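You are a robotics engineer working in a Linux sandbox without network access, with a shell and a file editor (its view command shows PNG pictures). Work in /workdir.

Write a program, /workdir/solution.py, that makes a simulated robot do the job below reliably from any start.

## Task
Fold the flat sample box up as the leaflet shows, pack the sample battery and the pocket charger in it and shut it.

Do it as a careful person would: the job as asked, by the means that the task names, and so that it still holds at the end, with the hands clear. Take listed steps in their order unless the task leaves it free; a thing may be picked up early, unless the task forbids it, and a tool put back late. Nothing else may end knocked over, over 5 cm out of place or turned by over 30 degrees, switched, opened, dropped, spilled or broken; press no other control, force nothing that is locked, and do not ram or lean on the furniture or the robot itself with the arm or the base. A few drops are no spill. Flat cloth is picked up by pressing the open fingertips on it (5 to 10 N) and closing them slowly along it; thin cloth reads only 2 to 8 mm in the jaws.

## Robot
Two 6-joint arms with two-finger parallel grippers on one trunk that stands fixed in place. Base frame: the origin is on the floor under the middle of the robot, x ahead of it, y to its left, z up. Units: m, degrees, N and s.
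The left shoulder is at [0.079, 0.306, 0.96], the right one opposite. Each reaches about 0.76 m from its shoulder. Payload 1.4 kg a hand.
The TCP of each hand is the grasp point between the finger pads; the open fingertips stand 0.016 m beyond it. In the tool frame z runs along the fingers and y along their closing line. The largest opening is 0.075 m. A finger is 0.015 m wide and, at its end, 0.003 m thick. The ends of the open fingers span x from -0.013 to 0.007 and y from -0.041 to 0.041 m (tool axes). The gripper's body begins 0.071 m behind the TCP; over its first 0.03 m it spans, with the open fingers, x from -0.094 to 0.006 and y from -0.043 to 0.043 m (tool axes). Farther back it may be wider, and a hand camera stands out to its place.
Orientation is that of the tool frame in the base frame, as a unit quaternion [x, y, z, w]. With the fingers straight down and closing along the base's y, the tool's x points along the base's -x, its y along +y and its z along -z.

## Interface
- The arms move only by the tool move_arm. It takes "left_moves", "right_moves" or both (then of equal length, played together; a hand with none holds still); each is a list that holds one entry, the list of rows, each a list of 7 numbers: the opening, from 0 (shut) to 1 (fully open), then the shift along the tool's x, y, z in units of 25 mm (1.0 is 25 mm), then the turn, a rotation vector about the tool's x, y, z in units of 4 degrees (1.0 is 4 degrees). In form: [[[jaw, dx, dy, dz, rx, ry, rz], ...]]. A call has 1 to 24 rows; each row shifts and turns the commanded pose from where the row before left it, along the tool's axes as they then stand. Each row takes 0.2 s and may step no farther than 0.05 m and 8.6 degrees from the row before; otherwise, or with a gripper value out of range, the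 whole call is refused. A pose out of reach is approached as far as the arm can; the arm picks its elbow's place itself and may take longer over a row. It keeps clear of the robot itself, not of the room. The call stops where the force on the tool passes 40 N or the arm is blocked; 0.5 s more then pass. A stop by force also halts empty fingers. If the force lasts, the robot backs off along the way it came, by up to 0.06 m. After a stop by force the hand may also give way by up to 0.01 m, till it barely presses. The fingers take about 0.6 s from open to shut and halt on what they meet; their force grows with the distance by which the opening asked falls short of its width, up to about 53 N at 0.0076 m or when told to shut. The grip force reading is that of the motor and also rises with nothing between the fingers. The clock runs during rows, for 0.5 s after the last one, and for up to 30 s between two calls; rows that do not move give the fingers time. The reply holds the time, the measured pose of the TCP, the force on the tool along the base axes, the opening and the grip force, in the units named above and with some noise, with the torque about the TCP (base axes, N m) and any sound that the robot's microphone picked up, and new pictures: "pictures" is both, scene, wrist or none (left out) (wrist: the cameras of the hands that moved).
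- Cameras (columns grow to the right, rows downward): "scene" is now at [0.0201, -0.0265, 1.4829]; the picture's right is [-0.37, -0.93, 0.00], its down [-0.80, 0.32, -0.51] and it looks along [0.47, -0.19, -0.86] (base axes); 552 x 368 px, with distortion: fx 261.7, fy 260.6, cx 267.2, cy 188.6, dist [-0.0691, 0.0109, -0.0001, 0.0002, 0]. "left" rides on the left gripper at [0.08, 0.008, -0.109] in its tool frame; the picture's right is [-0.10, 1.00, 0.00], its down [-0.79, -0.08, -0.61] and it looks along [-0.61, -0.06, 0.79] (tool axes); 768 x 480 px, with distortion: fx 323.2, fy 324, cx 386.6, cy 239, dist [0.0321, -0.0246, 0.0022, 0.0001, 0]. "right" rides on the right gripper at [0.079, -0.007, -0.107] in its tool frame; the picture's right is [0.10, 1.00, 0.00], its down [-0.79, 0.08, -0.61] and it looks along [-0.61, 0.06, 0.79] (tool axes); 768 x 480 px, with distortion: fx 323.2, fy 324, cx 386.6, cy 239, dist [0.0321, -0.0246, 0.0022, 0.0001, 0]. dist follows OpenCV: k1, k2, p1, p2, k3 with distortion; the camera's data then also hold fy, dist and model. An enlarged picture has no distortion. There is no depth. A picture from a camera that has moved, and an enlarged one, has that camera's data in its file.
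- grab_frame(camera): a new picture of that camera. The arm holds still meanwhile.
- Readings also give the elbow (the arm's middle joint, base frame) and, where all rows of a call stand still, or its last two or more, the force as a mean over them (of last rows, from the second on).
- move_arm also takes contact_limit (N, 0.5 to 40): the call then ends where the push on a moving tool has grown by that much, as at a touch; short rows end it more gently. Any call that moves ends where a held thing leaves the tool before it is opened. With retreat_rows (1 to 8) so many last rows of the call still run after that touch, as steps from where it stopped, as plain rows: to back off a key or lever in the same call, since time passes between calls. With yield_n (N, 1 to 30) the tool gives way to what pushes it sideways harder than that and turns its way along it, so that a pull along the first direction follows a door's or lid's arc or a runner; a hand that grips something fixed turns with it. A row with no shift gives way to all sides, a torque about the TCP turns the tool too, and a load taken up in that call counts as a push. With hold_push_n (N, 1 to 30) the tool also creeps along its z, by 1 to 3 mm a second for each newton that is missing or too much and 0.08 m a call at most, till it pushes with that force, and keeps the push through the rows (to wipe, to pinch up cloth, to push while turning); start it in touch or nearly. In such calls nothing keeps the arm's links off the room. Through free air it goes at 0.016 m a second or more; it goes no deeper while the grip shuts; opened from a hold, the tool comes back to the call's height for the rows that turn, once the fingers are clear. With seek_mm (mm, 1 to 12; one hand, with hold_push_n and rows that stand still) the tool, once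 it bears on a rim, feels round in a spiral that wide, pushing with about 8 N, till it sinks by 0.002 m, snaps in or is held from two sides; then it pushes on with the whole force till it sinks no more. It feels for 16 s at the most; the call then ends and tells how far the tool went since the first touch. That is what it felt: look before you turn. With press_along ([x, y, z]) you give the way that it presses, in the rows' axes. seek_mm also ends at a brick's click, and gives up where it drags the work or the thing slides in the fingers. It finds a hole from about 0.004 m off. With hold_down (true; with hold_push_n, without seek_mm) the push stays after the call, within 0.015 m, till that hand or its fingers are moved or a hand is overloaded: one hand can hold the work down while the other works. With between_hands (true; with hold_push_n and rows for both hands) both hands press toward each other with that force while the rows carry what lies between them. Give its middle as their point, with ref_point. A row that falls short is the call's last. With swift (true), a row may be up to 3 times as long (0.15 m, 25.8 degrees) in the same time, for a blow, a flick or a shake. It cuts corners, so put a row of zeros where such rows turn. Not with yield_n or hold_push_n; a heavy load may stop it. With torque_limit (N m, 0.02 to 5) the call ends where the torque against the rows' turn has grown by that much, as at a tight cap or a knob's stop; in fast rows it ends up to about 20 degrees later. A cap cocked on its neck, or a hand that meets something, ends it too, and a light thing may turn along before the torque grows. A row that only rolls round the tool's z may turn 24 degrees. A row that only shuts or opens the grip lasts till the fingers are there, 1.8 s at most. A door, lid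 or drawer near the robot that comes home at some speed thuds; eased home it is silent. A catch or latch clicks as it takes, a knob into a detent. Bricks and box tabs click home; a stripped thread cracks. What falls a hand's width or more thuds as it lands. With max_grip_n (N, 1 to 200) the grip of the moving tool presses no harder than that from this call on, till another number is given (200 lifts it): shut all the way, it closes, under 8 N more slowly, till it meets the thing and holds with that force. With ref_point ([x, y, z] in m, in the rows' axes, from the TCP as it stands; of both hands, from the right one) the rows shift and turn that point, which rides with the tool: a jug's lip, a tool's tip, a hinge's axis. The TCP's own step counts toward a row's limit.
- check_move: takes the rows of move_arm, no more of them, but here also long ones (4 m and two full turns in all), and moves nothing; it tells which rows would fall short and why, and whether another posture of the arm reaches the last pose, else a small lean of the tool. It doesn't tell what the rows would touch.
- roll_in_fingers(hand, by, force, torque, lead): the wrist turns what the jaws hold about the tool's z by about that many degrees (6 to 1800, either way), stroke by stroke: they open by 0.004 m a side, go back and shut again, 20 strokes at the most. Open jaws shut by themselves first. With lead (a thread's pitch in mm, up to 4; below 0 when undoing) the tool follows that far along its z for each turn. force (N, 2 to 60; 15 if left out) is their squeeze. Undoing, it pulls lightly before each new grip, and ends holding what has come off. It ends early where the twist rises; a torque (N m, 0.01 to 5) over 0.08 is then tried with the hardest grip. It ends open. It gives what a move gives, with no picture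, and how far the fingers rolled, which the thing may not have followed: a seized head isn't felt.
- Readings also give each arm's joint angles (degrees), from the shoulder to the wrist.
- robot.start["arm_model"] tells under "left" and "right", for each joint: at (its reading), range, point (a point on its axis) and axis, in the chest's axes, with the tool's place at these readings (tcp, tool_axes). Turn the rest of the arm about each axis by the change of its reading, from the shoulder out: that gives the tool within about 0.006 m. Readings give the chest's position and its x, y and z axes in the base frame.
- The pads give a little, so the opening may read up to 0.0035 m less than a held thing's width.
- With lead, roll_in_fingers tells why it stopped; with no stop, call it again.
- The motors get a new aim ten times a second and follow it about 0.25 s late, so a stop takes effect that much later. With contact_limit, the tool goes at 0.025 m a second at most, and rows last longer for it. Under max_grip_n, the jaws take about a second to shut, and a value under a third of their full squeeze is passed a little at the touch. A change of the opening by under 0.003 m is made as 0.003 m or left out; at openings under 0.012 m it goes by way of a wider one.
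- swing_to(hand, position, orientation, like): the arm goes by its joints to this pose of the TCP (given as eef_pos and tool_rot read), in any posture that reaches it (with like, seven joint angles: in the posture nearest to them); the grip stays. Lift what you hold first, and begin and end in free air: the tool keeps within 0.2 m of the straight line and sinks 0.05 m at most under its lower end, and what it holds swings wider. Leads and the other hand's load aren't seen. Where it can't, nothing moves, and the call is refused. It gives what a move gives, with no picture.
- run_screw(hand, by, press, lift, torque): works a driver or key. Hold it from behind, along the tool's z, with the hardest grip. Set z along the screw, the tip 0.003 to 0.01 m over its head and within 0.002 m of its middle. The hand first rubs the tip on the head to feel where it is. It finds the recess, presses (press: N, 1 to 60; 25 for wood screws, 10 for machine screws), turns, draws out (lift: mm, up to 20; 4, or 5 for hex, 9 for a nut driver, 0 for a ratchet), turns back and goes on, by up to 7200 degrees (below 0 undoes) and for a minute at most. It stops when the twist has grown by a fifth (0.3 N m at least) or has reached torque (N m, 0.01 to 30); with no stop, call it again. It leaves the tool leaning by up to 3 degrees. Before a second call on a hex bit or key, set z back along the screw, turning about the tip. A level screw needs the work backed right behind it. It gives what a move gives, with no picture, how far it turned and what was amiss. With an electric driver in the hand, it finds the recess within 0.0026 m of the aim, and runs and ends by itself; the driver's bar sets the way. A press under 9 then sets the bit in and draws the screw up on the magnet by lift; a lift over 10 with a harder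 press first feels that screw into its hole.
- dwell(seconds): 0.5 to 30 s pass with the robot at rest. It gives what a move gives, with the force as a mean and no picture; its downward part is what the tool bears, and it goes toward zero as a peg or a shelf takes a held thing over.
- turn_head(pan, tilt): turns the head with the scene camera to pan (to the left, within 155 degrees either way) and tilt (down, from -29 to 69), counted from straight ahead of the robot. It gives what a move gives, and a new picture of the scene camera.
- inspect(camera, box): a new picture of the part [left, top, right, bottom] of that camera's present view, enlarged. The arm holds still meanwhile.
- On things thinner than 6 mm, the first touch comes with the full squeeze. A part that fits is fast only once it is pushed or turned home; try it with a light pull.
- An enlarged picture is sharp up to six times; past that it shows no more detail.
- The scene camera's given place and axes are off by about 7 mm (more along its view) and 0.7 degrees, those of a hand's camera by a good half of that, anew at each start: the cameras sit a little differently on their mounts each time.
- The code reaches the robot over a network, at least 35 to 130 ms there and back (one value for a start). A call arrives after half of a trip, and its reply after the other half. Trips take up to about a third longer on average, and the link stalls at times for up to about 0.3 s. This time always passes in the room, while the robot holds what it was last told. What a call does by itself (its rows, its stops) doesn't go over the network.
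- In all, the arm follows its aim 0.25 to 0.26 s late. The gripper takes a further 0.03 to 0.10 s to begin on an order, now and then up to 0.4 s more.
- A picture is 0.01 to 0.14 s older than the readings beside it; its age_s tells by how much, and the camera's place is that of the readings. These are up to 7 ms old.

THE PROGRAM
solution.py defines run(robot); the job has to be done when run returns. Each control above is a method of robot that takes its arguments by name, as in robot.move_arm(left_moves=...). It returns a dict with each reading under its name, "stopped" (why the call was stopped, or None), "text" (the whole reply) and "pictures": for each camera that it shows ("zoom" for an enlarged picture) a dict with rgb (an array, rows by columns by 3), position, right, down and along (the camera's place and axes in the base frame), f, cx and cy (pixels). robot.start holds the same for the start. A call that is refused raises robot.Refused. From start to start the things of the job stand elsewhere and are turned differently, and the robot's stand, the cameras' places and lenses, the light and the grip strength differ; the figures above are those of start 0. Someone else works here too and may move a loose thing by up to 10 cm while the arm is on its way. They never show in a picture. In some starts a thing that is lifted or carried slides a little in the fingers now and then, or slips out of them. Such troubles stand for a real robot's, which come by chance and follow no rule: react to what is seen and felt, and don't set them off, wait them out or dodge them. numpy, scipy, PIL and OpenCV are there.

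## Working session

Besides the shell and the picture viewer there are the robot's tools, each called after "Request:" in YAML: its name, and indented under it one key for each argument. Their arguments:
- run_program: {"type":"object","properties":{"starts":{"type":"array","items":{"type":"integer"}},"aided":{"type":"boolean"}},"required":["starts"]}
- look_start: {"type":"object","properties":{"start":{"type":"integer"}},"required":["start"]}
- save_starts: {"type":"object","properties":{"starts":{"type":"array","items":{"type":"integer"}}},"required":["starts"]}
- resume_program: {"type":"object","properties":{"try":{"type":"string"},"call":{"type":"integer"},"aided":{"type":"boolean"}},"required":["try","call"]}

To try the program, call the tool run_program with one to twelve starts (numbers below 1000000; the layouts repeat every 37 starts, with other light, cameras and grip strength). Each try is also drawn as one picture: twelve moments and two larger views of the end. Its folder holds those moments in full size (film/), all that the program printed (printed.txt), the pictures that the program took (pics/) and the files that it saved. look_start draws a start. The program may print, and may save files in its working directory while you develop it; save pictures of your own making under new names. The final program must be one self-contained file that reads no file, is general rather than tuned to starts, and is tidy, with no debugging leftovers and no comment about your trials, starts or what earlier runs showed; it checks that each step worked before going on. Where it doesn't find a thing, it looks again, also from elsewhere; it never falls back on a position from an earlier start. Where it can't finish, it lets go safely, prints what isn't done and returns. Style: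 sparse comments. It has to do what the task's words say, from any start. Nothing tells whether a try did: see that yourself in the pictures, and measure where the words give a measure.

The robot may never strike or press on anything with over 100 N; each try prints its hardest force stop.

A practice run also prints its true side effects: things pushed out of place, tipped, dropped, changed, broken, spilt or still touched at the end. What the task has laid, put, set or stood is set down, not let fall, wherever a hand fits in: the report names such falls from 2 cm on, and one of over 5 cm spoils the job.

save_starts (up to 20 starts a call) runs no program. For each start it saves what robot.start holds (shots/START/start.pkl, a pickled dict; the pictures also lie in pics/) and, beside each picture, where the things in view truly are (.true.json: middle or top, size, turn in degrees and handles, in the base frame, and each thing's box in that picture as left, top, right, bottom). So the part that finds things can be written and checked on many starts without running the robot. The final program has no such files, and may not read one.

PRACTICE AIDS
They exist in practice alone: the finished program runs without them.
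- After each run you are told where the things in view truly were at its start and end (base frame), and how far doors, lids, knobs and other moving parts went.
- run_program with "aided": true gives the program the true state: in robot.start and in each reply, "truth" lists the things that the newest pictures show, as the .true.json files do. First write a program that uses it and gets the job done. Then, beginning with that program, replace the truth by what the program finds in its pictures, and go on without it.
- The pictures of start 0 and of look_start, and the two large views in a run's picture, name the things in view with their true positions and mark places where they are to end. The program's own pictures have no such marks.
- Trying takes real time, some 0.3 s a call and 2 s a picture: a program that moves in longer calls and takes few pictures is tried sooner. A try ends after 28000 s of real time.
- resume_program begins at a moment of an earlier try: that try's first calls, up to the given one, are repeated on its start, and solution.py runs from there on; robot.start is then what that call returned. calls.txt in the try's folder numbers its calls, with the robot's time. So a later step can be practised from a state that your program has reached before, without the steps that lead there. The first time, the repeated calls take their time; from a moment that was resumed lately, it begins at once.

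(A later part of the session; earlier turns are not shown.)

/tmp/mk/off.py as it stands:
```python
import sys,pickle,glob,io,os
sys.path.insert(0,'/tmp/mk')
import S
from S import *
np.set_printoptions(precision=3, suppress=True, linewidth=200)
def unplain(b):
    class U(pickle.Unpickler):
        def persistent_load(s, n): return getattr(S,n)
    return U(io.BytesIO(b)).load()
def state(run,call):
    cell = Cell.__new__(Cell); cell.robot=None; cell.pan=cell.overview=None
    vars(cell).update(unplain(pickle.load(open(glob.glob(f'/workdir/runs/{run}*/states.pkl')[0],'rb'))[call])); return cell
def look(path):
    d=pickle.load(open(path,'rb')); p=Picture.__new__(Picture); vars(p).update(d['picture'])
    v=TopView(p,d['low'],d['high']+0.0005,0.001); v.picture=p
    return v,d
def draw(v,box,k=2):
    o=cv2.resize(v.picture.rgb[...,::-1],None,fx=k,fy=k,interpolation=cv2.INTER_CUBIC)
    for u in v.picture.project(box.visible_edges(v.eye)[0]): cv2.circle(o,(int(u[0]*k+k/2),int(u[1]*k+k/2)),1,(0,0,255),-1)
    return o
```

View /workdir/runs/103_start34/film.png

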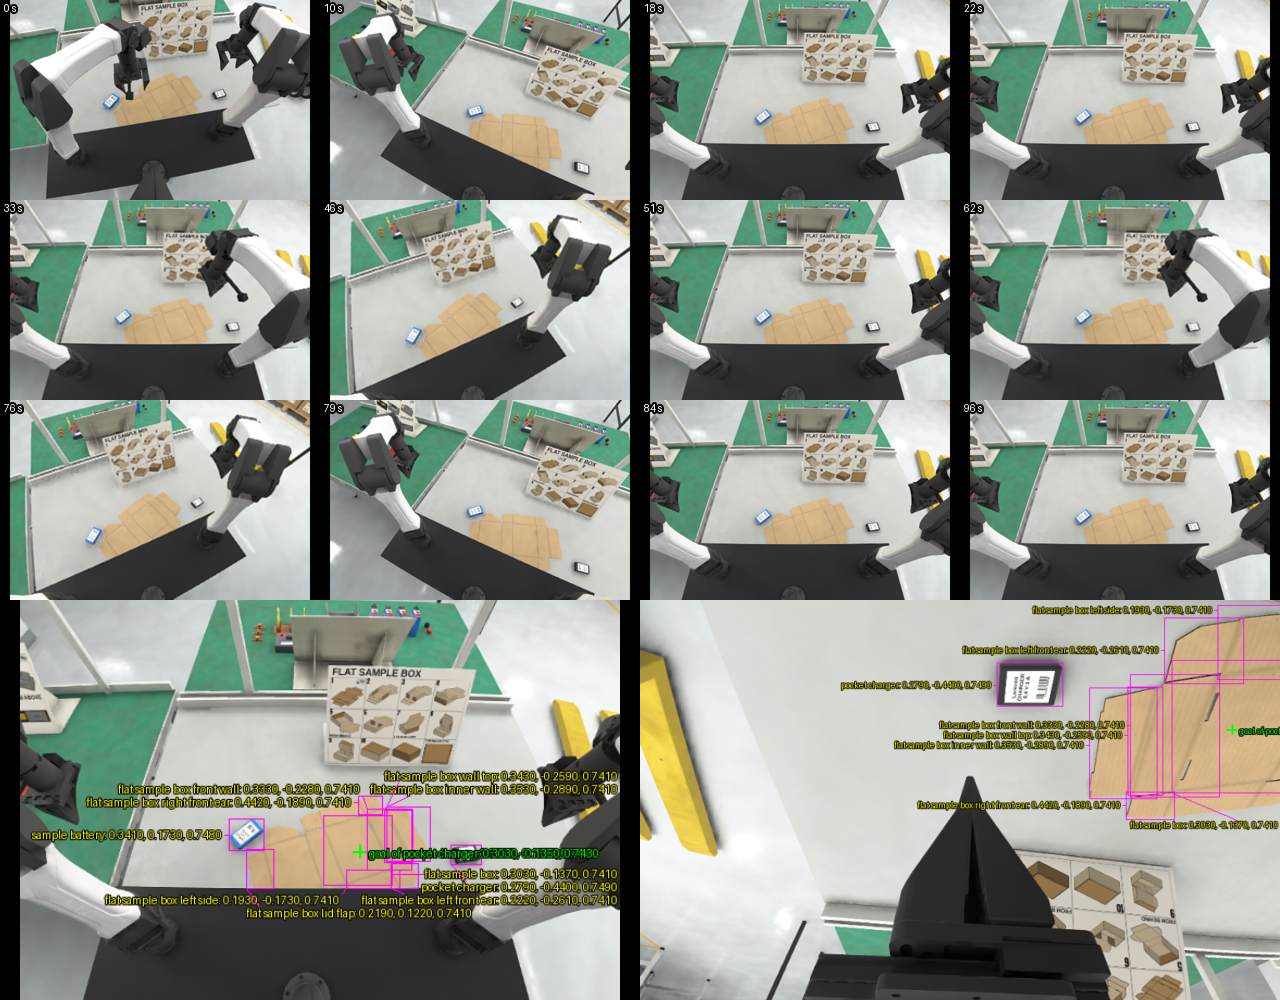

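View /workdir/runs/103_start32/film.png

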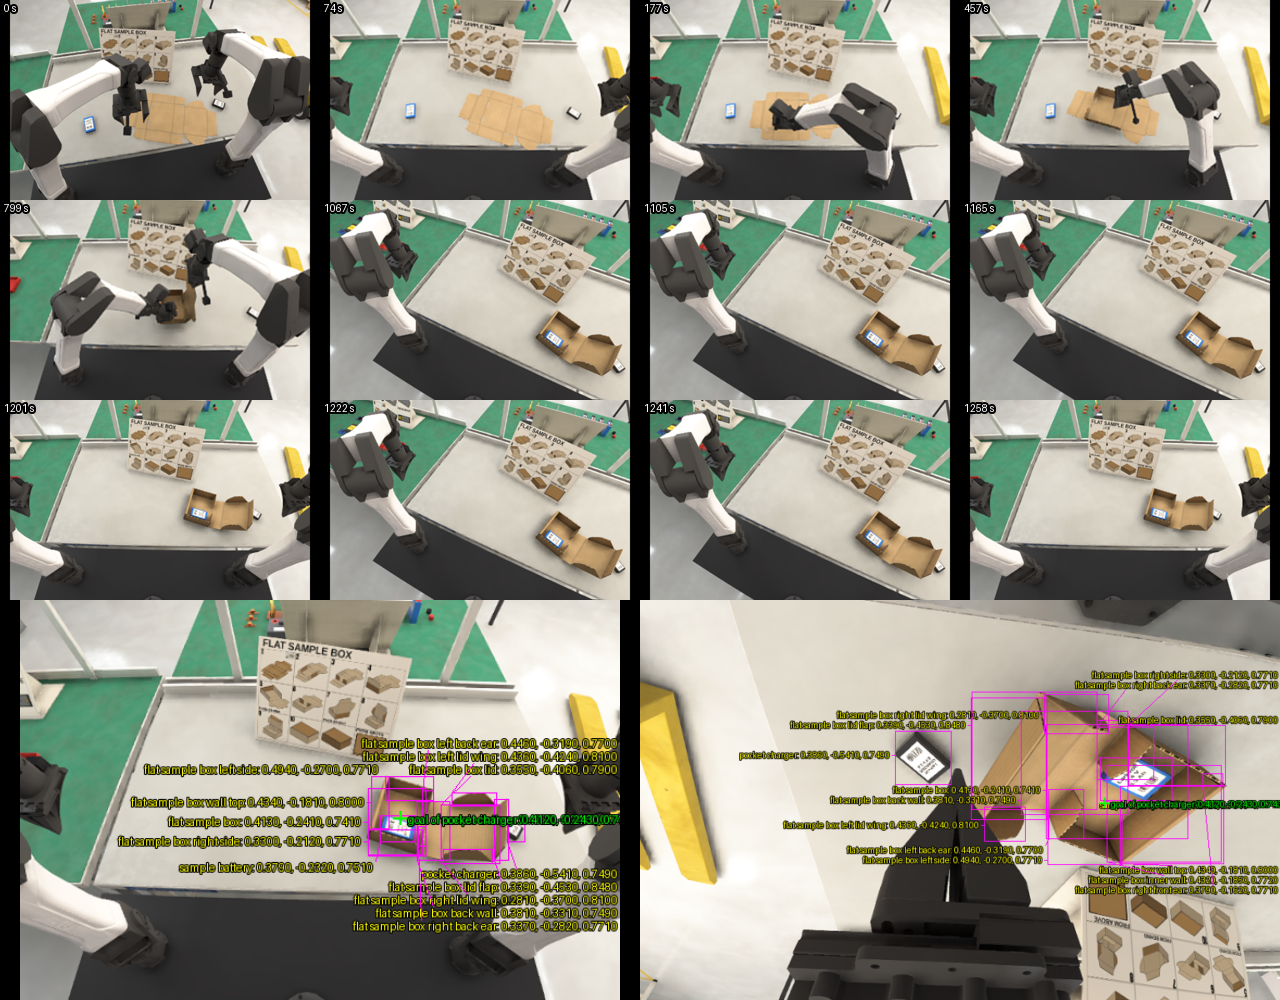

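```bash
cd /workdir && cat dev/pc; cat dev/hook.py; cat build; cat dev/off.py dev/offpic.py; ls dev shots | head -150
```

```text
#!/usr/bin/env python3
"""dev/pc RUN call...: sheet of the pictures taken at these calls"""
import sys,glob,os,re
sys.path.insert(0,'/workdir/dev')
from sheet import sheet
d=glob.glob(f'/workdir/runs/{sys.argv[1]}')[0]
calls=[int(l.split()[0]) for l in open(d+'/calls.txt') if re.search('inspect|grab_frame|turn_head',l)]
pics=sorted((f for f in glob.glob(d+'/pics/*.png') if not os.path.basename(f).startswith('000')),key=lambda f:int(os.path.basename(f).split('_')[0]))
assert len(calls)==len(pics),(len(calls),len(pics))
m=dict(zip(calls,pics)); fs=[m[int(c)] for c in sys.argv[2:] if int(c) in m]; print([os.path.basename(f) for f in fs])
if not os.environ.get('N'): sheet(fs,min(3,len(fs)),w=int(os.environ.get('W',420)))
import pickle, glob, time, traceback, os
np.set_printoptions(precision=3, suppress=True, linewidth=200)
class Dev:
    spent = collections.Counter(); n = 0; t = 0; truth = {}; states = {}; looks = []; trace = False; stop = None; shots = False; cams = (); out = open('log.txt', 'w')
def log(*a):
    print(f'[{Dev.n} {Dev.t:.0f}s]', *a, file=Dev.out, flush=True)
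def true_box(cell):
    t = Dev.truth.get('flat sample box')
    if not t: return None
    m = cell.arms[0].flip[1]; far, near = ('right', 'left') if m > 0 else ('left', 'right')
    ang = {k: np.nan for k in PANELS if k != 'floor'}
    for n, v in Dev.truth.items():
        k = n[16:].replace('lid wing', 'wing').replace('lid flap', 'flap').replace(far, 'far').replace(near, 'near')
        if n.startswith('flat sample box') and k in PANELS and 'now' in v: ang[k] = v['now']
    return Box((t['centre'][0], t['centre'][1] * m, t['yaw'] if m > 0 else wrap(180 - t['yaw'])), ang)
def short(n): return ''.join(w[0] for w in n.split()) if ' ' in n else n
ORDER = [part('side', 1), part('side', -1), part('front ear', 1), part('front ear', -1), *FRONT, part('back ear', 1), part('back ear', -1), *BACK, part('wing', 1), part('wing', -1)]
SH = dict(zip(ORDER, 'S+ S- FE+ FE- fr top in BE+ BE- bk lid flap W+ W-'.split()))
def tell(cell, est=True):
    t, b = true_box(cell), cell.box
    if t is None: return f'est {b.place} ' + ' '.join(f'{SH[k]}{b[k]:.0f}' for k in ORDER if abs(b[k]) > 1.5)
    d = b.place - t.place; tilt = Dev.truth['flat sample box'].get('tilt')
    return (f'box {t.place[0]:.3f} {t.place[1]:.3f} {t.place[2]:.0f} err({d[0]*1e3:.0f},{d[1]*1e3:.0f},{wrap(d[2]):.1f})' + (f' TILT{tilt}' if tilt else '') + ' '
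        + ' '.join(f'{SH[k]}~{b[k]:.0f}' if np.isnan(t[k]) else f'{SH[k]}={t[k]:.0f}' + (f'(est {b[k]:.0f})' if est and abs(b[k] - t[k]) > 4 else '') for k in ORDER if abs(t[k]) > 1.5 or abs(b[k]) * est > 1.5))
def patch(owner, name):
    def deco(f):
        old = owner[name] if isinstance(owner, dict) else getattr(owner, name)
        new = lambda *a, **k: f(old, *a, **k)
        owner.__setitem__(name, new) if isinstance(owner, dict) else setattr(owner, name, new)
    return deco
@patch(Rig, 'call')
def _(old, s, control, **k):
    Dev.n += 1
    t0 = time.time(); r = old(s, control, **k); Dev.spent[control] += time.time() - t0; Dev.t = r.get('t', Dev.t)
    if r.get('pictures') or control == 'start':
        for t in r.get('truth', []): Dev.truth[t['name']] = t
    if control == 'move_arm':
        for n in [n for n in Dev.truth if n.startswith('flat sample box ')]: del Dev.truth[n]
    if r.get('heard'): log('heard', r['heard'])
    if r.get('stopped'): log('STOPPED', r['stopped'], '|', r['text'][:300].replace('\n', ' '))
    return r
@patch(Rig, 'go')
def _(old, s, ways, **k):
    import sys
    who = sys._getframe(2).f_code.co_name; who = sys._getframe(3).f_code.co_name if who == 'track' else who
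    if Dev.trace and who not in ('travel', 'let_go') and (Dev.trace is True or who in Dev.trace):
        n = max(map(len, ways.values())); each = Dev.shots
        for i in range(0, n, each or n):
            old(s, {a: (w + w[-1:] * n)[:n][i:i + (each or n)] for a, w in ways.items()}, **k)
            s.head_picture(*s.around_box())
            for a in Dev.cams: s.call('grab_frame', camera=getattr(s, a).name)
            t = true_box(s) or s.box; txt = ''
            for a, w in ways.items():
                p = w[min(len(w), i + (each or n)) - 1]; tip, R = a.real()
                txt += f" {'L' if a is s.left else 'R'}{((tip + R @ p.at - t.at('floor', 0, 0)) @ t.B * 1e3).round().astype(int)}d{((tip + R @ p.at - p.tip - p.R @ p.at) @ t.B * 1e3).round().astype(int)}F{(a.felt(p.at) @ t.B).round().astype(int)}w{a.width*1e3:.1f}"
            log('   ', who, min(n, i + (each or n)), txt, '|', tell(s, False))
    else: old(s, ways, **k)
@patch(Cell, 'see')
def _(old, s, *groups):
    t0 = time.time(); before = s.box
    try: old(s, *groups)
    finally: log('see', tell(s), f'{time.time()-t0:.0f}s')
@patch(TopView, 'fit')
def _(old, s, box, loose, group):
    b = old(s, box, loose, group); a = s.agreement(b, s.card)
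    if a < 0.88: log('agreement %.2f' % a)
    t = true_box(Dev.cell)
    pickle.dump(dict(picture=Dev.picture.__dict__, low=s.low, high=s.grid[-1, -1], before=(box.place, box.angles), loose=loose, groups=[group] if group else [], after=(b.place, b.angles), truth=t and (t.place, t.angles)), open(f'look{Dev.n:04d}.pkl', 'wb'))
    return b
@patch(TopView, '__init__')
def _(old, s, picture, *a):
    Dev.picture = picture; old(s, picture, *a)
@patch(Cell, 'find')
def _(old, s, item):
    old(s, item); t = Dev.truth.get({'battery': 'sample battery', 'charger': 'pocket charger'}[item.name]); m = s.arms[0].flip[1]
    e = t and (item.place - (t['centre'][0], t['centre'][1] * m, (t['yaw'] + 90) * m))
    if t is None or Dev.truth.get('last' + item.name) != t['centre'] or abs(e[:2]).max() > 0.02:
        log('find', item.name, item.place, 'EDGE' * int(item.on_edge()) + 'F' * item.fallen, t and f"err({e[0]*1e3:.0f},{e[1]*1e3:.0f},{wrap(e[2], 180):.0f}) z{t['centre'][2]} tilt{t['tilt']}")
    if t: Dev.truth['last' + item.name] = t['centre']
@patch(Arm, 'learn')
def _(old, s, tip, R, noise):
    p, S = s.real(); n = s.sightings; old(s, tip, R, noise)
    log('learn', s.name, ((tip - p) * 1e3).round(1), np.degrees(logm(R @ S.T)).round(1), 'mount', (np.median(s.mounts or [ZERO], 0) * 1e3).round(1), len(s.mounts), '' if s.sightings > n else 'REJECTED')
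@patch(Hitch, '__init__')
def _(old, s, *a):
    log('HITCH', a, ' < '.join(f'{f.name}:{f.lineno}' for f in traceback.extract_stack()[-3:-10:-1] if f.name not in ('<lambda>', '_')))
@patch(globals(), 'attempt')
def _(old, cell, action):
    Dev.cell = cell
    if cell.table is not None and getattr(action, '__name__', '') == 'act':
        keep = {k: v for k, v in vars(cell).items() if k not in ('robot', 'overview', 'pan')}
        Dev.states[Dev.n] = plain(keep); pickle.dump(Dev.states, open('states.pkl', 'wb'))
        step = next(c.cell_contents for c in action.__closure__ if isinstance(c.cell_contents, Step))
        log('=====', step.name)
        if Dev.stop and Dev.stop(step): raise Finished
    old(cell, action)
class Finished(Exception): pass
def plain(v):
    import io
    class P(pickle.Pickler):
        def persistent_id(s, o): return o.__name__ if isinstance(o, type) and o.__name__ in globals() and globals()[o.__name__] is o else None
        def reducer_override(s, o):
            if type(o).__name__ in ('Arm', 'Box', 'Item', 'Table'): return object.__new__, (type(o),), dict(vars(o))
            return NotImplemented
    f = io.BytesIO(); P(f).dump(v); return f.getvalue()
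def unplain(b):
    import io
    class U(pickle.Unpickler):
        def persistent_load(s, n): return globals()[n]
    return U(io.BytesIO(b)).load()
for _n in ('slide_item', 'move_box', 'nudge', 'carry_in', 'topple'):
    @patch(globals(), _n)
    def _(old, cell, *a, _n=_n):
        log(_n, *[getattr(x, 'name', x) for x in a]); old(cell, *a)
def revive(robot, number, call):
    cell = Cell.__new__(Cell); cell.robot = robot; cell.pan = cell.overview = None
    vars(cell).update(unplain(pickle.load(open(glob.glob(f'/workdir/runs/{number:03d}_*/states.pkl' if isinstance(number, int) else f'/workdir/runs/{number}/states.pkl')[0], 'rb'))[call]))
    cell.pressed = cell.pressed if isinstance(cell.pressed, set) else {w for w in WINGS if cell.box[w] > 80}; Dev.n = call; Dev.cell = cell
    return cell
RESUME = None
real_run = run
def run(robot):
    t0 = time.time()
    try:
        if RESUME:
            cell = revive(robot, *RESUME)
            for i in cell.items: vars(i).setdefault('packed', False); vars(i).setdefault('lifted', i.packed or i.place is None); vars(i).setdefault('fallen', False)
            if cell.box['far wing'] > 45: globals()['plan'] = lambda c, p=plan: p(c)[5:]
            print(work(cell))
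        else: real_run(robot)
    except Finished: pass
    except Exception: log(traceback.format_exc()); print(traceback.format_exc()[-600:])
    log('END', f'{time.time()-t0:.0f}s real', {k: round(v) for k, v in Dev.spent.items()}); print('END', tell(Dev.cell), Dev.n, 'calls')
#!/bin/bash
# ./build [hook]: solution.py from src/ (+ a practice hook)
cd /workdir; python3 - "$@" <<'P'
import glob,sys
s='\n\n'.join(open(f).read() for f in sorted(glob.glob('src/*.py')))
open('dev/S.py','w').write(s)
if len(sys.argv)>1: s+='\n\n'+open('dev/hook.py').read()+'\n'+sys.argv[1].replace('\\n','\n')+'\n'
open('solution.py','w').write(s)
P
import sys,pickle,glob,io,os
sys.path.insert(0,'/workdir/dev')
import S
from S import *
np.set_printoptions(precision=3, suppress=True, linewidth=200)
def unplain(b):
    class U(pickle.Unpickler):
        def persistent_load(s, n): return getattr(S,n)
    return U(io.BytesIO(b)).load()
def state(run,call):
    cell = Cell.__new__(Cell); cell.robot=None; cell.pan=cell.overview=None
    vars(cell).update(unplain(pickle.load(open(sorted(glob.glob(f'/workdir/runs/{run}*/states.pkl'),key=len)[0],'rb'))[call])); return cell
def look(path):
    d=pickle.load(open(path,'rb')); p=Picture.__new__(Picture); vars(p).update(d['picture'])
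    v=TopView(p,d['low'],d['high']+0.0005,0.001); v.picture=p
    return v,d
def draw(v,box,k=2):
    o=cv2.resize(v.picture.rgb[...,::-1],None,fx=k,fy=k,interpolation=cv2.INTER_CUBIC)
    for u in v.picture.project(box.visible_edges(v.eye)[0]): cv2.circle(o,(int(u[0]*k+k/2),int(u[1]*k+k/2)),1,(0,0,255),-1)
    return o
from off import *
import json
from PIL import Image
class A:
    def __init__(s,m): s.flip=vec(1,m,1)
    def outline(s): return np.zeros((0,4))
def pic(path,m):
    d=json.load(open(path+'.json')); d=d.get('camera',d); d={k:(np.array(v) if isinstance(v,list) else v) for k,v in d.items()}
    d['rgb']=np.array(Image.open(path+'.png').convert('RGB')); return Picture(d,[A(m)])
def view(path,m,box):
    c=Cell.__new__(Cell); c.box=box; p=pic(path,m); v=TopView(p,*c.around_box(),0.001); v.picture=p; return v
def show(b): return f'{b.place} '+' '.join(f'{k}={b[k]:.0f}' for k in BACK+('far wing','near wing'))
dev:
L.py
S.py
S_old.py
aid.py
an1.py
an10.py
an2.py
an3.py
an4.py
an5.py
an6.py
an7.py
an8.py
an9.py
box.py
cal_fit.pkl
clicks.py
core.py
dry.py
dry2.py
e1.py
e10.py
e11.py
e12.py
e13.py
e14.py
e15.py
e16.py
e17.py
e18.py
e19.py
e2.py
e20.py
e21.py
e3.py
e4.py
e5.py
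e6.py
e7.py
e8.py
e9.py
ed.py
exp419.py
expo.py
geo.py
hook.py
inject.py
inject2.py
lg
lib0.py
lib1.py
lk.py
meet.pkl
meetF.pkl
meetx.pkl
mock.py
o1.py
o10.py
o11.py
o12.py
o13.py
o14.py
o15.py
o2.py
o3.py
o4.py
o5.py
o6.py
o7.py
o8.py
o9.py
off.py
offpic.py
pc
plan.py
rect.py
rh.py
s1.py
sheet.py
sm
solution_074.py
sp.py
sp2.py
sp3.py
sp4.py
src_056
src_059
src_065
src_066
src_068
src_073
src_079
src_085
src_097
src_101
src_103
steps.py
sup.pkl
t1.py
t2.py
t3.py
tl
tr
u1.py
u2.py
u3.py
u4.py
u5.py
u6.py
u7.py
u8.py
u9.py
v1.py
v2.py
v224.py
v224b.py
v3.py
v4.py
vis0.py
w1.py
w10.py
w11.py
w12.py
w13.py
w14.py
w15.py
w16.py
w17.py
w18.py
w19.py
w2.py
w20.py
w3.py
w4.py
w5.py
w6.py
w7.py
w8.py
w9.py
x1.py
y1.py
y2.py
y3.py
y4.py
z1.py
z10.py
z11.py
z2.py
z3.py
```

```bash
cd /workdir && wc -l runs/103_start32/calls.txt && awk '{print}' runs/103_start32/calls.txt | sed -n '1,3p' && grep -n -E "inspect|grab_frame|turn_head" runs/103_start32/calls.txt | awk -F: '{print $2}' | awk '{printf "%s(%s %s) ", $1,$2,$3}' | fold -w 200 | tail -32
```

```text
718 runs/103_start32/calls.txt
1 0.8 s swing_to
2 1.6 s swing_to
3 5.1 s move_arm
5(8.1 s) 6(8.3 s) 7(9.8 s) 8(9.9 s) 9(10.2 s) 10(10.4 s) 11(10.6 s) 12(10.7 s) 13(10.9 s) 14(11.0 s) 16(15.3 s) 17(15.5 s) 19(18.0 s) 20(18.2 s) 23(25.6 s) 24(25.8 s) 26(28.3 s) 27(28.6 s) 29(32.7 s) 
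30(33.0 s) 31(33.2 s) 33(45.6 s) 43(60.2 s) 45(62.5 s) 53(74.2 s) 54(74.4 s) 55(74.6 s) 58(82.9 s) 68(103.6 s) 69(104.0 s) 70(104.2 s) 73(120.0 s) 83(138.2 s) 84(138.5 s) 85(138.7 s) 87(142.8 s) 88(14
3.0 s) 90(146.5 s) 91(146.7 s) 93(151.2 s) 94(151.4 s) 97(159.1 s) 98(159.3 s) 100(162.8 s) 101(163.0 s) 103(167.5 s) 104(167.7 s) 106(171.5 s) 107(171.8 s) 108(171.9 s) 111(181.5 s) 127(213.2 s) 128(
214.0 s) 129(214.2 s) 132(223.7 s) 140(257.8 s) 141(258.4 s) 142(258.6 s) 145(272.6 s) 152(288.2 s) 153(288.6 s) 154(288.7 s) 157(297.8 s) 172(327.6 s) 173(328.5 s) 174(328.7 s) 177(337.8 s) 185(370.1
 s) 186(370.9 s) 187(371.1 s) 190(380.9 s) 199(417.8 s) 200(418.6 s) 201(418.8 s) 204(427.2 s) 213(461.2 s) 214(462.0 s) 215(462.1 s) 218(470.8 s) 234(506.7 s) 235(510.4 s) 236(510.6 s) 239(518.5 s) 2
65(582.7 s) 266(583.0 s) 267(583.2 s) 269(593.0 s) 276(606.9 s) 277(607.3 s) 278(607.4 s) 281(616.0 s) 290(652.3 s) 291(653.4 s) 292(653.5 s) 294(665.5 s) 303(684.6 s) 304(684.9 s) 305(685.1 s) 308(69
3.7 s) 317(730.1 s) 318(731.0 s) 319(731.2 s) 322(738.4 s) 338(778.1 s) 339(779.5 s) 340(779.6 s) 343(787.2 s) 353(823.1 s) 354(824.7 s) 355(824.8 s) 357(834.7 s) 363(850.2 s) 364(850.5 s) 365(850.7 s
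) 368(858.4 s) 377(894.3 s) 378(895.4 s) 379(895.5 s) 381(904.0 s) 388(917.5 s) 389(917.8 s) 390(917.9 s) 394(928.4 s) 403(963.0 s) 404(963.9 s) 405(964.0 s) 408(971.6 s) 417(1007.3 s) 418(1008.6 s) 4
19(1008.8 s) 421(1011.5 s) 430(1031.5 s) 431(1031.8 s) 432(1031.9 s) 433(1032.1 s) 434(1032.3 s) 436(1042.5 s) 446(1065.0 s) 447(1065.2 s) 448(1065.4 s) 449(1065.6 s) 450(1065.8 s) 451(1065.9 s) 452(1
067.4 s) 453(1067.5 s) 454(1067.7 s) 455(1067.8 s) 456(1068.0 s) 457(1069.8 s) 458(1069.9 s) 459(1070.0 s) 460(1070.2 s) 461(1070.4 s) 463(1072.8 s) 464(1073.0 s) 465(1073.2 s) 466(1073.3 s) 469(1078.
0 s) 470(1078.2 s) 471(1078.4 s) 472(1078.6 s) 476(1083.9 s) 477(1084.0 s) 478(1084.3 s) 479(1084.5 s) 480(1084.7 s) 481(1084.8 s) 482(1086.3 s) 483(1086.4 s) 484(1086.6 s) 485(1086.8 s) 486(1086.9 s)
 487(1088.7 s) 488(1088.8 s) 489(1088.9 s) 490(1089.1 s) 491(1089.3 s) 493(1091.7 s) 494(1091.9 s) 495(1092.1 s) 496(1092.3 s) 499(1097.0 s) 500(1097.1 s) 501(1097.3 s) 502(1097.5 s) 506(1102.8 s) 507
(1102.9 s) 508(1103.2 s) 509(1103.3 s) 510(1103.5 s) 511(1103.7 s) 512(1105.2 s) 513(1105.3 s) 514(1105.4 s) 515(1105.6 s) 516(1105.8 s) 517(1107.5 s) 518(1107.6 s) 519(1107.8 s) 520(1108.0 s) 521(110
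8.2 s) 523(1110.6 s) 524(1110.8 s) 525(1111.0 s) 526(1111.1 s) 529(1115.8 s) 530(1115.9 s) 531(1116.1 s) 532(1116.3 s) 536(1121.6 s) 537(1121.7 s) 538(1122.0 s) 539(1122.2 s) 540(1122.3 s) 541(1122.5 
s) 542(1124.0 s) 543(1124.1 s) 544(1124.2 s) 545(1124.4 s) 546(1124.6 s) 547(1126.4 s) 548(1126.6 s) 549(1126.8 s) 550(1127.0 s) 551(1127.2 s) 553(1129.7 s) 554(1129.8 s) 556(1137.3 s) 567(1162.3 s) 5
68(1162.4 s) 569(1162.6 s) 570(1162.8 s) 571(1163.0 s) 572(1163.2 s) 573(1164.6 s) 574(1164.7 s) 575(1164.9 s) 576(1165.1 s) 577(1165.3 s) 578(1167.1 s) 579(1167.2 s) 580(1167.4 s) 581(1167.6 s) 582(1
167.8 s) 584(1170.3 s) 585(1170.5 s) 586(1170.7 s) 587(1170.9 s) 590(1175.5 s) 591(1175.7 s) 592(1175.9 s) 593(1176.2 s) 597(1181.6 s) 598(1181.7 s) 599(1182.1 s) 600(1182.3 s) 601(1182.5 s) 602(1182.
7 s) 603(1184.1 s) 604(1184.2 s) 605(1184.4 s) 606(1184.6 s) 607(1184.8 s) 608(1186.5 s) 609(1186.6 s) 610(1186.8 s) 611(1187.0 s) 612(1187.2 s) 614(1189.6 s) 615(1189.8 s) 616(1190.0 s) 617(1190.2 s)
 620(1194.9 s) 621(1195.0 s) 622(1195.2 s) 623(1195.4 s) 627(1201.0 s) 628(1201.1 s) 629(1201.3 s) 630(1201.5 s) 631(1201.7 s) 632(1201.9 s) 633(1203.3 s) 634(1203.4 s) 635(1203.6 s) 636(1203.8 s) 637
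(1203.9 s) 638(1205.7 s) 639(1205.8 s) 640(1205.9 s) 641(1206.1 s) 642(1206.3 s) 644(1208.7 s) 645(1208.9 s) 646(1209.0 s) 647(1209.2 s) 650(1213.9 s) 651(1214.0 s) 652(1214.2 s) 653(1214.4 s) 657(121
9.7 s) 658(1219.8 s) 659(1220.1 s) 660(1220.2 s) 661(1220.4 s) 662(1220.6 s) 663(1222.0 s) 664(1222.1 s) 665(1222.3 s) 666(1222.5 s) 667(1222.7 s) 668(1224.4 s) 669(1224.5 s) 670(1224.7 s) 671(1224.8 
s) 672(1225.0 s) 674(1227.4 s) 675(1227.6 s) 676(1227.8 s) 677(1228.0 s) 680(1232.8 s) 681(1233.0 s) 682(1233.2 s) 683(1233.4 s) 687(1238.7 s) 688(1238.8 s) 689(1239.1 s) 690(1239.3 s) 691(1239.5 s) 6
92(1239.7 s) 693(1241.1 s) 694(1241.2 s) 695(1241.4 s) 696(1241.6 s) 697(1241.8 s) 698(1243.5 s) 699(1243.7 s) 700(1243.8 s) 701(1244.0 s) 702(1244.2 s) 704(1246.6 s) 705(1246.8 s) 706(1247.0 s) 707(1
247.1 s) 710(1251.8 s) 711(1252.0 s) 712(1252.2 s) 713(1252.4 s) 717(1257.7 s) 718(1257.8 s) 
```

```bash
cd /workdir && cat src/a_arm.py
```

```text
"""Fold the flat sample box, pack the battery and the charger in it, and shut it."""
import collections
import contextlib
import copy
import functools
import itertools

import cv2
import numpy as np
from scipy.ndimage import map_coordinates
from scipy.spatial import cKDTree
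from scipy.spatial.transform import Rotation

X, Y, Z = np.eye(3)
ZERO = np.zeros(3)
TABLE = 0.74
HANDS = ('left', 'right')
OPENING = 0.075
PINCH = 0.005  # the share of it that holds card firmly
TIP = 0.016 * Z
BENT = 0.55  # radians; with a straighter elbow the arm does not come to rest
GENTLY = {'step': 0.012, 'turn': 5}
STIFFNESS = np.array([80, 80, 80, 10, 10, 10.0])
DOUBT = np.diag([.015, .012, .012, .04, .04, .03, .013, .013, .006]) ** 2  # of an arm's error


def vec(*values):
    return np.array(values, float)


def unit(v):
    return np.asarray(v, float) / np.linalg.norm(v)


def cross(a, b):
    return np.stack([a[..., 1] * b[..., 2] - a[..., 2] * b[..., 1],
                     a[..., 2] * b[..., 0] - a[..., 0] * b[..., 2],
                     a[..., 0] * b[..., 1] - a[..., 1] * b[..., 0]], -1)


def expm(v):
    return cv2.Rodrigues(np.asarray(v, float))[0]


def logm(R):
    return Rotation.from_matrix(R).as_rotvec()


def rot(axis, degrees):
    return expm(axis * np.radians(degrees))


def sincos(degrees):
    return np.sin(np.radians(degrees)), np.cos(np.radians(degrees))


def wrap(degrees, period=360):
    return (degrees + period / 2) % period - period / 2


def tool(azimuth, tilt=0, roll=0):
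    """Fingers down, the hand's camera looking toward azimuth, fingers tilted that way."""
    return rot(Z, azimuth) @ rot(Y, -tilt) @ np.diag([-1.0, 1, -1]) @ rot(Z, roll)


def tool_axes(x, z):
    return np.c_[x, cross(z, x), z]


def climb(score, x, steps, rounds=4):
    """Pattern search for the highest score, with steps that halve from round to round."""
    best = score(x)
    for size in 0.5 ** np.arange(rounds):
        better = True
        while better:
            better = False
            for step in np.vstack([steps, -steps]) * size:
                while (value := score(x + step)) > best:
                    x, best, better = x + step, value, True
    return x, best


class Hitch(Exception):
    """A step cannot go on as planned."""


class Pose:
    """A place for the fingertips (or the point `at` beside them), and the force they exert."""

    def __init__(self, point, R, jaw=None, force=ZERO, at=ZERO):
        self.tip, self.R, self.jaw, self.force, self.at = point - R @ at, R, jaw, force, at

    def but(self, shift=ZERO, jaw=None, force=ZERO):
        jaw = self.jaw if jaw is None else jaw
        return Pose(self.tip + self.R @ self.at + shift, self.R, jaw, force, self.at)


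# The hand and forearm as balls (x, y, z, radius in mm), each set in its own link's frame.
FINGER = np.array([[0, 1, -5, 4], [-5, 3, -15, 6], [2, 4, -28, 5], [-20, 4, -28, 6], [0, 8, -50, 8],
                   [-20, 8, -50, 9], [-40, 8, -52, 7], [-3, 13, -75, 11], [-30, 13, -75, 13],
                   [-57, 13, -75, 13], [-84, 13, -78, 10]]) / 1e3
GUARD = np.array([[-9, 22, -6, 4], [-61, 8, -30, 3]]) / 1e3
PALM = np.array([[x, 23, z, 18] for x in (-74, -44, -14) for z in (-107, -135)]
                + [[-96, 24, -77, 5], [-7, 40, -93, 5], [-75, 48, -93, 4], [-45, 4, -169, 29],
                   [-92, 11, -128, 4], [-26, 18, -147, 10], [30, 0, -140, 9], [50, 8, -135, 8],
                   [88, 3, -137, 19]]) / 1e3
WRIST = np.array([[4, 30, 12, 30], [14, 41, -13, 16], [1, 11, -3, 29], [-13, 38, -12, 20]]) / 1e3
LINK = np.array([[-17, -3, 2, 49], [-80, 12, -78, 20], [-66, -6, -62, 39], [-11, 15, -9, 35],
                 [19, 0, 6, 47], [-74, 0, -39, 33]]) / 1e3
FOREARM = np.array([[-47, 0, 21, 39], [-104, 0, 25, 38], [-150, 0, 23, 42],
                    [-196, 0, 21, 55]]) / 1e3
UPPER_ARM = np.array([[0, 0, z, r] for z, r in ((110, 34), (145, 36), (180, 44), (220, 60),
                                                (264, 75))]) / 1e3
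LOAD = np.array([[x, y, -4, 9] for x in (-35, 0, 35) for y in (-17, 17)]) / 1e3
SOLID = slice(0, -2 * len(GUARD))


def gap(a, b):
    squares = (a[:, None, :3] ** 2).sum(2) + (b[:, :3] ** 2).sum(1) - 2 * a[:, :3] @ b[:, :3].T
    return (np.sqrt(np.maximum(squares, 0)) - a[:, 3:] - b[:, 3]).min()


def trunk_gap(balls):
    dx, dz = balls[:, 0] - 0.166, balls[:, 2] - 0.868
    outside = np.hypot(np.maximum(dx, 0), np.maximum(dz, 0))
    return (outside + np.minimum(np.maximum(dx, dz), 0) - balls[:, 3]).min()


class Arm:
    """Kinematics of one arm, with the learnt difference between its readings and the truth."""
    JOINTS = [0, 1, 3, 4, 5, 6]

    def __init__(self, start, name):
        model, chest = start['arm_model'][name], np.array(start['chest position'])
        at, axis, point, limits = (np.array(model[k])[self.JOINTS]
                                   for k in ('at', 'axis', 'point', 'range'))
        self.name, self.side, self.flip = name, 1 if name == 'left' else -1, np.ones(3)
        self.at, self.limits = np.radians(at), np.radians(limits + [0.7, -0.7]).T
        self.axis, self.point = np.array([unit(a) for a in axis]), point + chest
        self.tcp = model['tcp'] + chest
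        self.R0 = Rotation.from_matrix(np.array(model['tool_axes']).T).as_matrix()
        self.error = np.zeros(9)  # six joint offsets and a shift of the whole arm
        self.mounts, self.seen, self.sightings = [], [], 0
        self.read(start)
        self.command, self.aim, self.jaw = (self.p, self.R), self.q, min(1, self.width / OPENING)

    def mirror(self):
        m = self.flip = vec(1, -1, 1)
        self.side, self.axis, self.point = -self.side, -self.axis * m, self.point * m
        (self.tcp, self.R0), (self.p, self.R), self.command = (
            (p * m, R * np.outer(m, m))
            for p, R in ((self.tcp, self.R0), (self.p, self.R), self.command))

    def read(self, reply):
        m = self.flip
        self.p = reply[self.name + '_eef_pos'] * m
        self.R = Rotation.from_quat(reply[self.name + '_tool_rot']).as_matrix() * np.outer(m, m)
        self.width = reply[self.name + '_grip_width']
        self.joints = np.array(reply[self.name + '_joint angles'])
        self.q = self.ik(self.p, self.R, np.radians(self.joints[self.JOINTS]))[0]

    def fk(self, q):
        R, t, points, axes = np.eye(3), ZERO, np.empty((6, 3)), np.empty((6, 3))
        for k in range(6):
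            points[k], axes[k] = R @ self.point[k] + t, R @ self.axis[k]
            R = R @ expm(self.axis[k] * (q[k] - self.at[k]))
            t = points[k] - R @ self.point[k]
        return R @ self.tcp + t, R @ self.R0, points, axes

    def ik(self, p, R, q, offsets=0):
        for _ in range(40):
            tcp, S, points, axes = self.fk(q + offsets)
            miss = np.concatenate([p - tcp, 0.2 * logm(R @ S.T)])
            J = np.vstack([cross(axes, tcp - points).T, 0.2 * axes.T])
            J = J * (np.clip(q + J.T @ miss, *self.limits) != q)
            damping = 1e-5 + 0.1 * np.linalg.norm(miss)
            step = np.linalg.solve(J.T @ J + damping * np.eye(6), J.T @ miss)
            q = np.clip(q + step, *self.limits)
            if step @ step < 1e-7:
                break
        return q, np.linalg.norm(miss)

    def real(self, q=None):
        p, R = self.fk((self.q if q is None else q) + self.error[:6])[:2]
        return p + R @ TIP + self.error[6:], R

    def lag(self, pose):
        tip, R = self.real()
        return pose.tip - tip + (pose.R - R) @ pose.at

    def solve(self, tip, R, seed=None):
        """The joint readings at which the fingertips truly lie at this pose, and the miss."""
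        if seed is None:
            heading = np.arctan2(0.3 - tip[1] * self.side, tip[0] - 0.06)
            seed = np.r_[heading, np.radians([35, 90, 35, 90, 0])]
            roll = logm(self.fk(seed)[1].T @ R)[2] * (self.axis[5] @ self.R0[:, 2])
            seed[5] = np.clip(roll, -1.9, 1.9)
        return self.ik(tip - R @ TIP - self.error[6:], R, seed, self.error[:6])

    def jacobian(self, q, at=ZERO):
        tcp, R, points, axes = self.fk(q + self.error[:6])
        return np.vstack([cross(axes, tcp + R @ (TIP + at) - points).T, axes.T])

    def loaded(self, q, pose):
        """The command under which the soft joints rest at q and exert the pose's force."""
        return np.clip(q + self.jacobian(q, pose.at)[:3].T @ pose.force / STIFFNESS, *self.limits)

    def slack(self, q, command):
        """Roughly how far the hand is from a joint's end or from a straight elbow."""
        stretch = 0.07 * (min(q[2], command[2]) - BENT)
        return min(0.15 * np.abs(command - self.limits).min(), stretch)

    def felt(self, at=ZERO):
        torque = STIFFNESS * (self.ik(*self.command, self.q)[0] - self.q)
        weight = 1 / vec(1, 1, 1, .12, .12, .12)
        J = self.jacobian(self.q, at)[:3].T
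        return np.linalg.lstsq(J * weight[:, None], torque * weight, rcond=None)[0]

    def mount(self):
        return np.median(self.mounts or [ZERO], 0)

    def learn(self, tip, R, noise):
        """Reckons the error anew from all sightings, with the camera's mount as now known."""
        self.seen.append((self.q, tip - R @ self.mount(), R, noise))
        self.error, self.sightings, doubt = np.zeros(9), 0, DOUBT
        for q, tip, R, noise in self.seen:
            p, S = self.real(q)
            H = np.c_[self.jacobian(q), np.eye(6)[:, :3]]
            miss = np.r_[tip + R @ self.mount() - p, logm(R @ S.T)]
            spread = H @ doubt @ H.T + noise + np.diag([.001] * 3 + [.007] * 3) ** 2
            if miss @ np.linalg.solve(spread, miss) < 60:
                gain = doubt @ H.T @ np.linalg.inv(spread)
                self.error, doubt = self.error + gain @ miss, doubt - gain @ H @ doubt
                self.sightings += 1

    def balls(self, q, jaw, true=True):
        """The arm's body, where it truly is or where the robot believes it to be."""
        p, R, points, axes = self.fk(q + self.error[:6] * true)
        width, load = (self.width, LOAD) if self.laden() else (jaw * OPENING, LOAD[:0])
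        tip, half, M = p + R @ TIP, R[:, 1] * width / 2, R * [1, -1, 1]
        forearm = cross(unit(points[3] - points[2]), axes[3])
        wrist, link, fore, upper = (np.c_[cross(y, z), y, z] for y, z in (
            (axes[4], axes[5]), (axes[3], axes[4]), (axes[3], forearm),
            (axes[1], unit(points[2] - points[1]))))
        parts = ((FINGER, tip + half, R), (FINGER, tip - half, M), (PALM, tip, R), (PALM, tip, M),
                 (WRIST, points[4], wrist), (LINK, points[3], link), (FOREARM, points[3], fore),
                 (UPPER_ARM, points[1], upper), (load, tip, R),
                 (GUARD, tip + half, R), (GUARD, tip - half, M))
        centres = np.concatenate([origin + b[:, :3] @ S.T for b, origin, S in parts])
        return np.c_[centres + self.error[6:] * true, np.concatenate([b[:, 3] for b, *_ in parts])]

    def gripping(self):
        return self.jaw <= PINCH and self.width > 0.001

    def laden(self):
        return self.jaw == 0 and self.width > 0.03

    def body(self, q, jaw, command=None):
        return self.balls(q, jaw), self.balls(q if command is None else command, jaw, False)

    def outline(self):
        """The whole arm as balls, for leaving it out of a picture."""
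        joints = self.fk(self.q)[2]
        return np.r_[self.balls(self.q, self.width / OPENING, False)[SOLID],
                     np.c_[np.linspace(joints[1], joints[2], 8), [0.05] * 8],
                     np.c_[np.linspace(joints[2], joints[3], 8), [0.045] * 8]]
```

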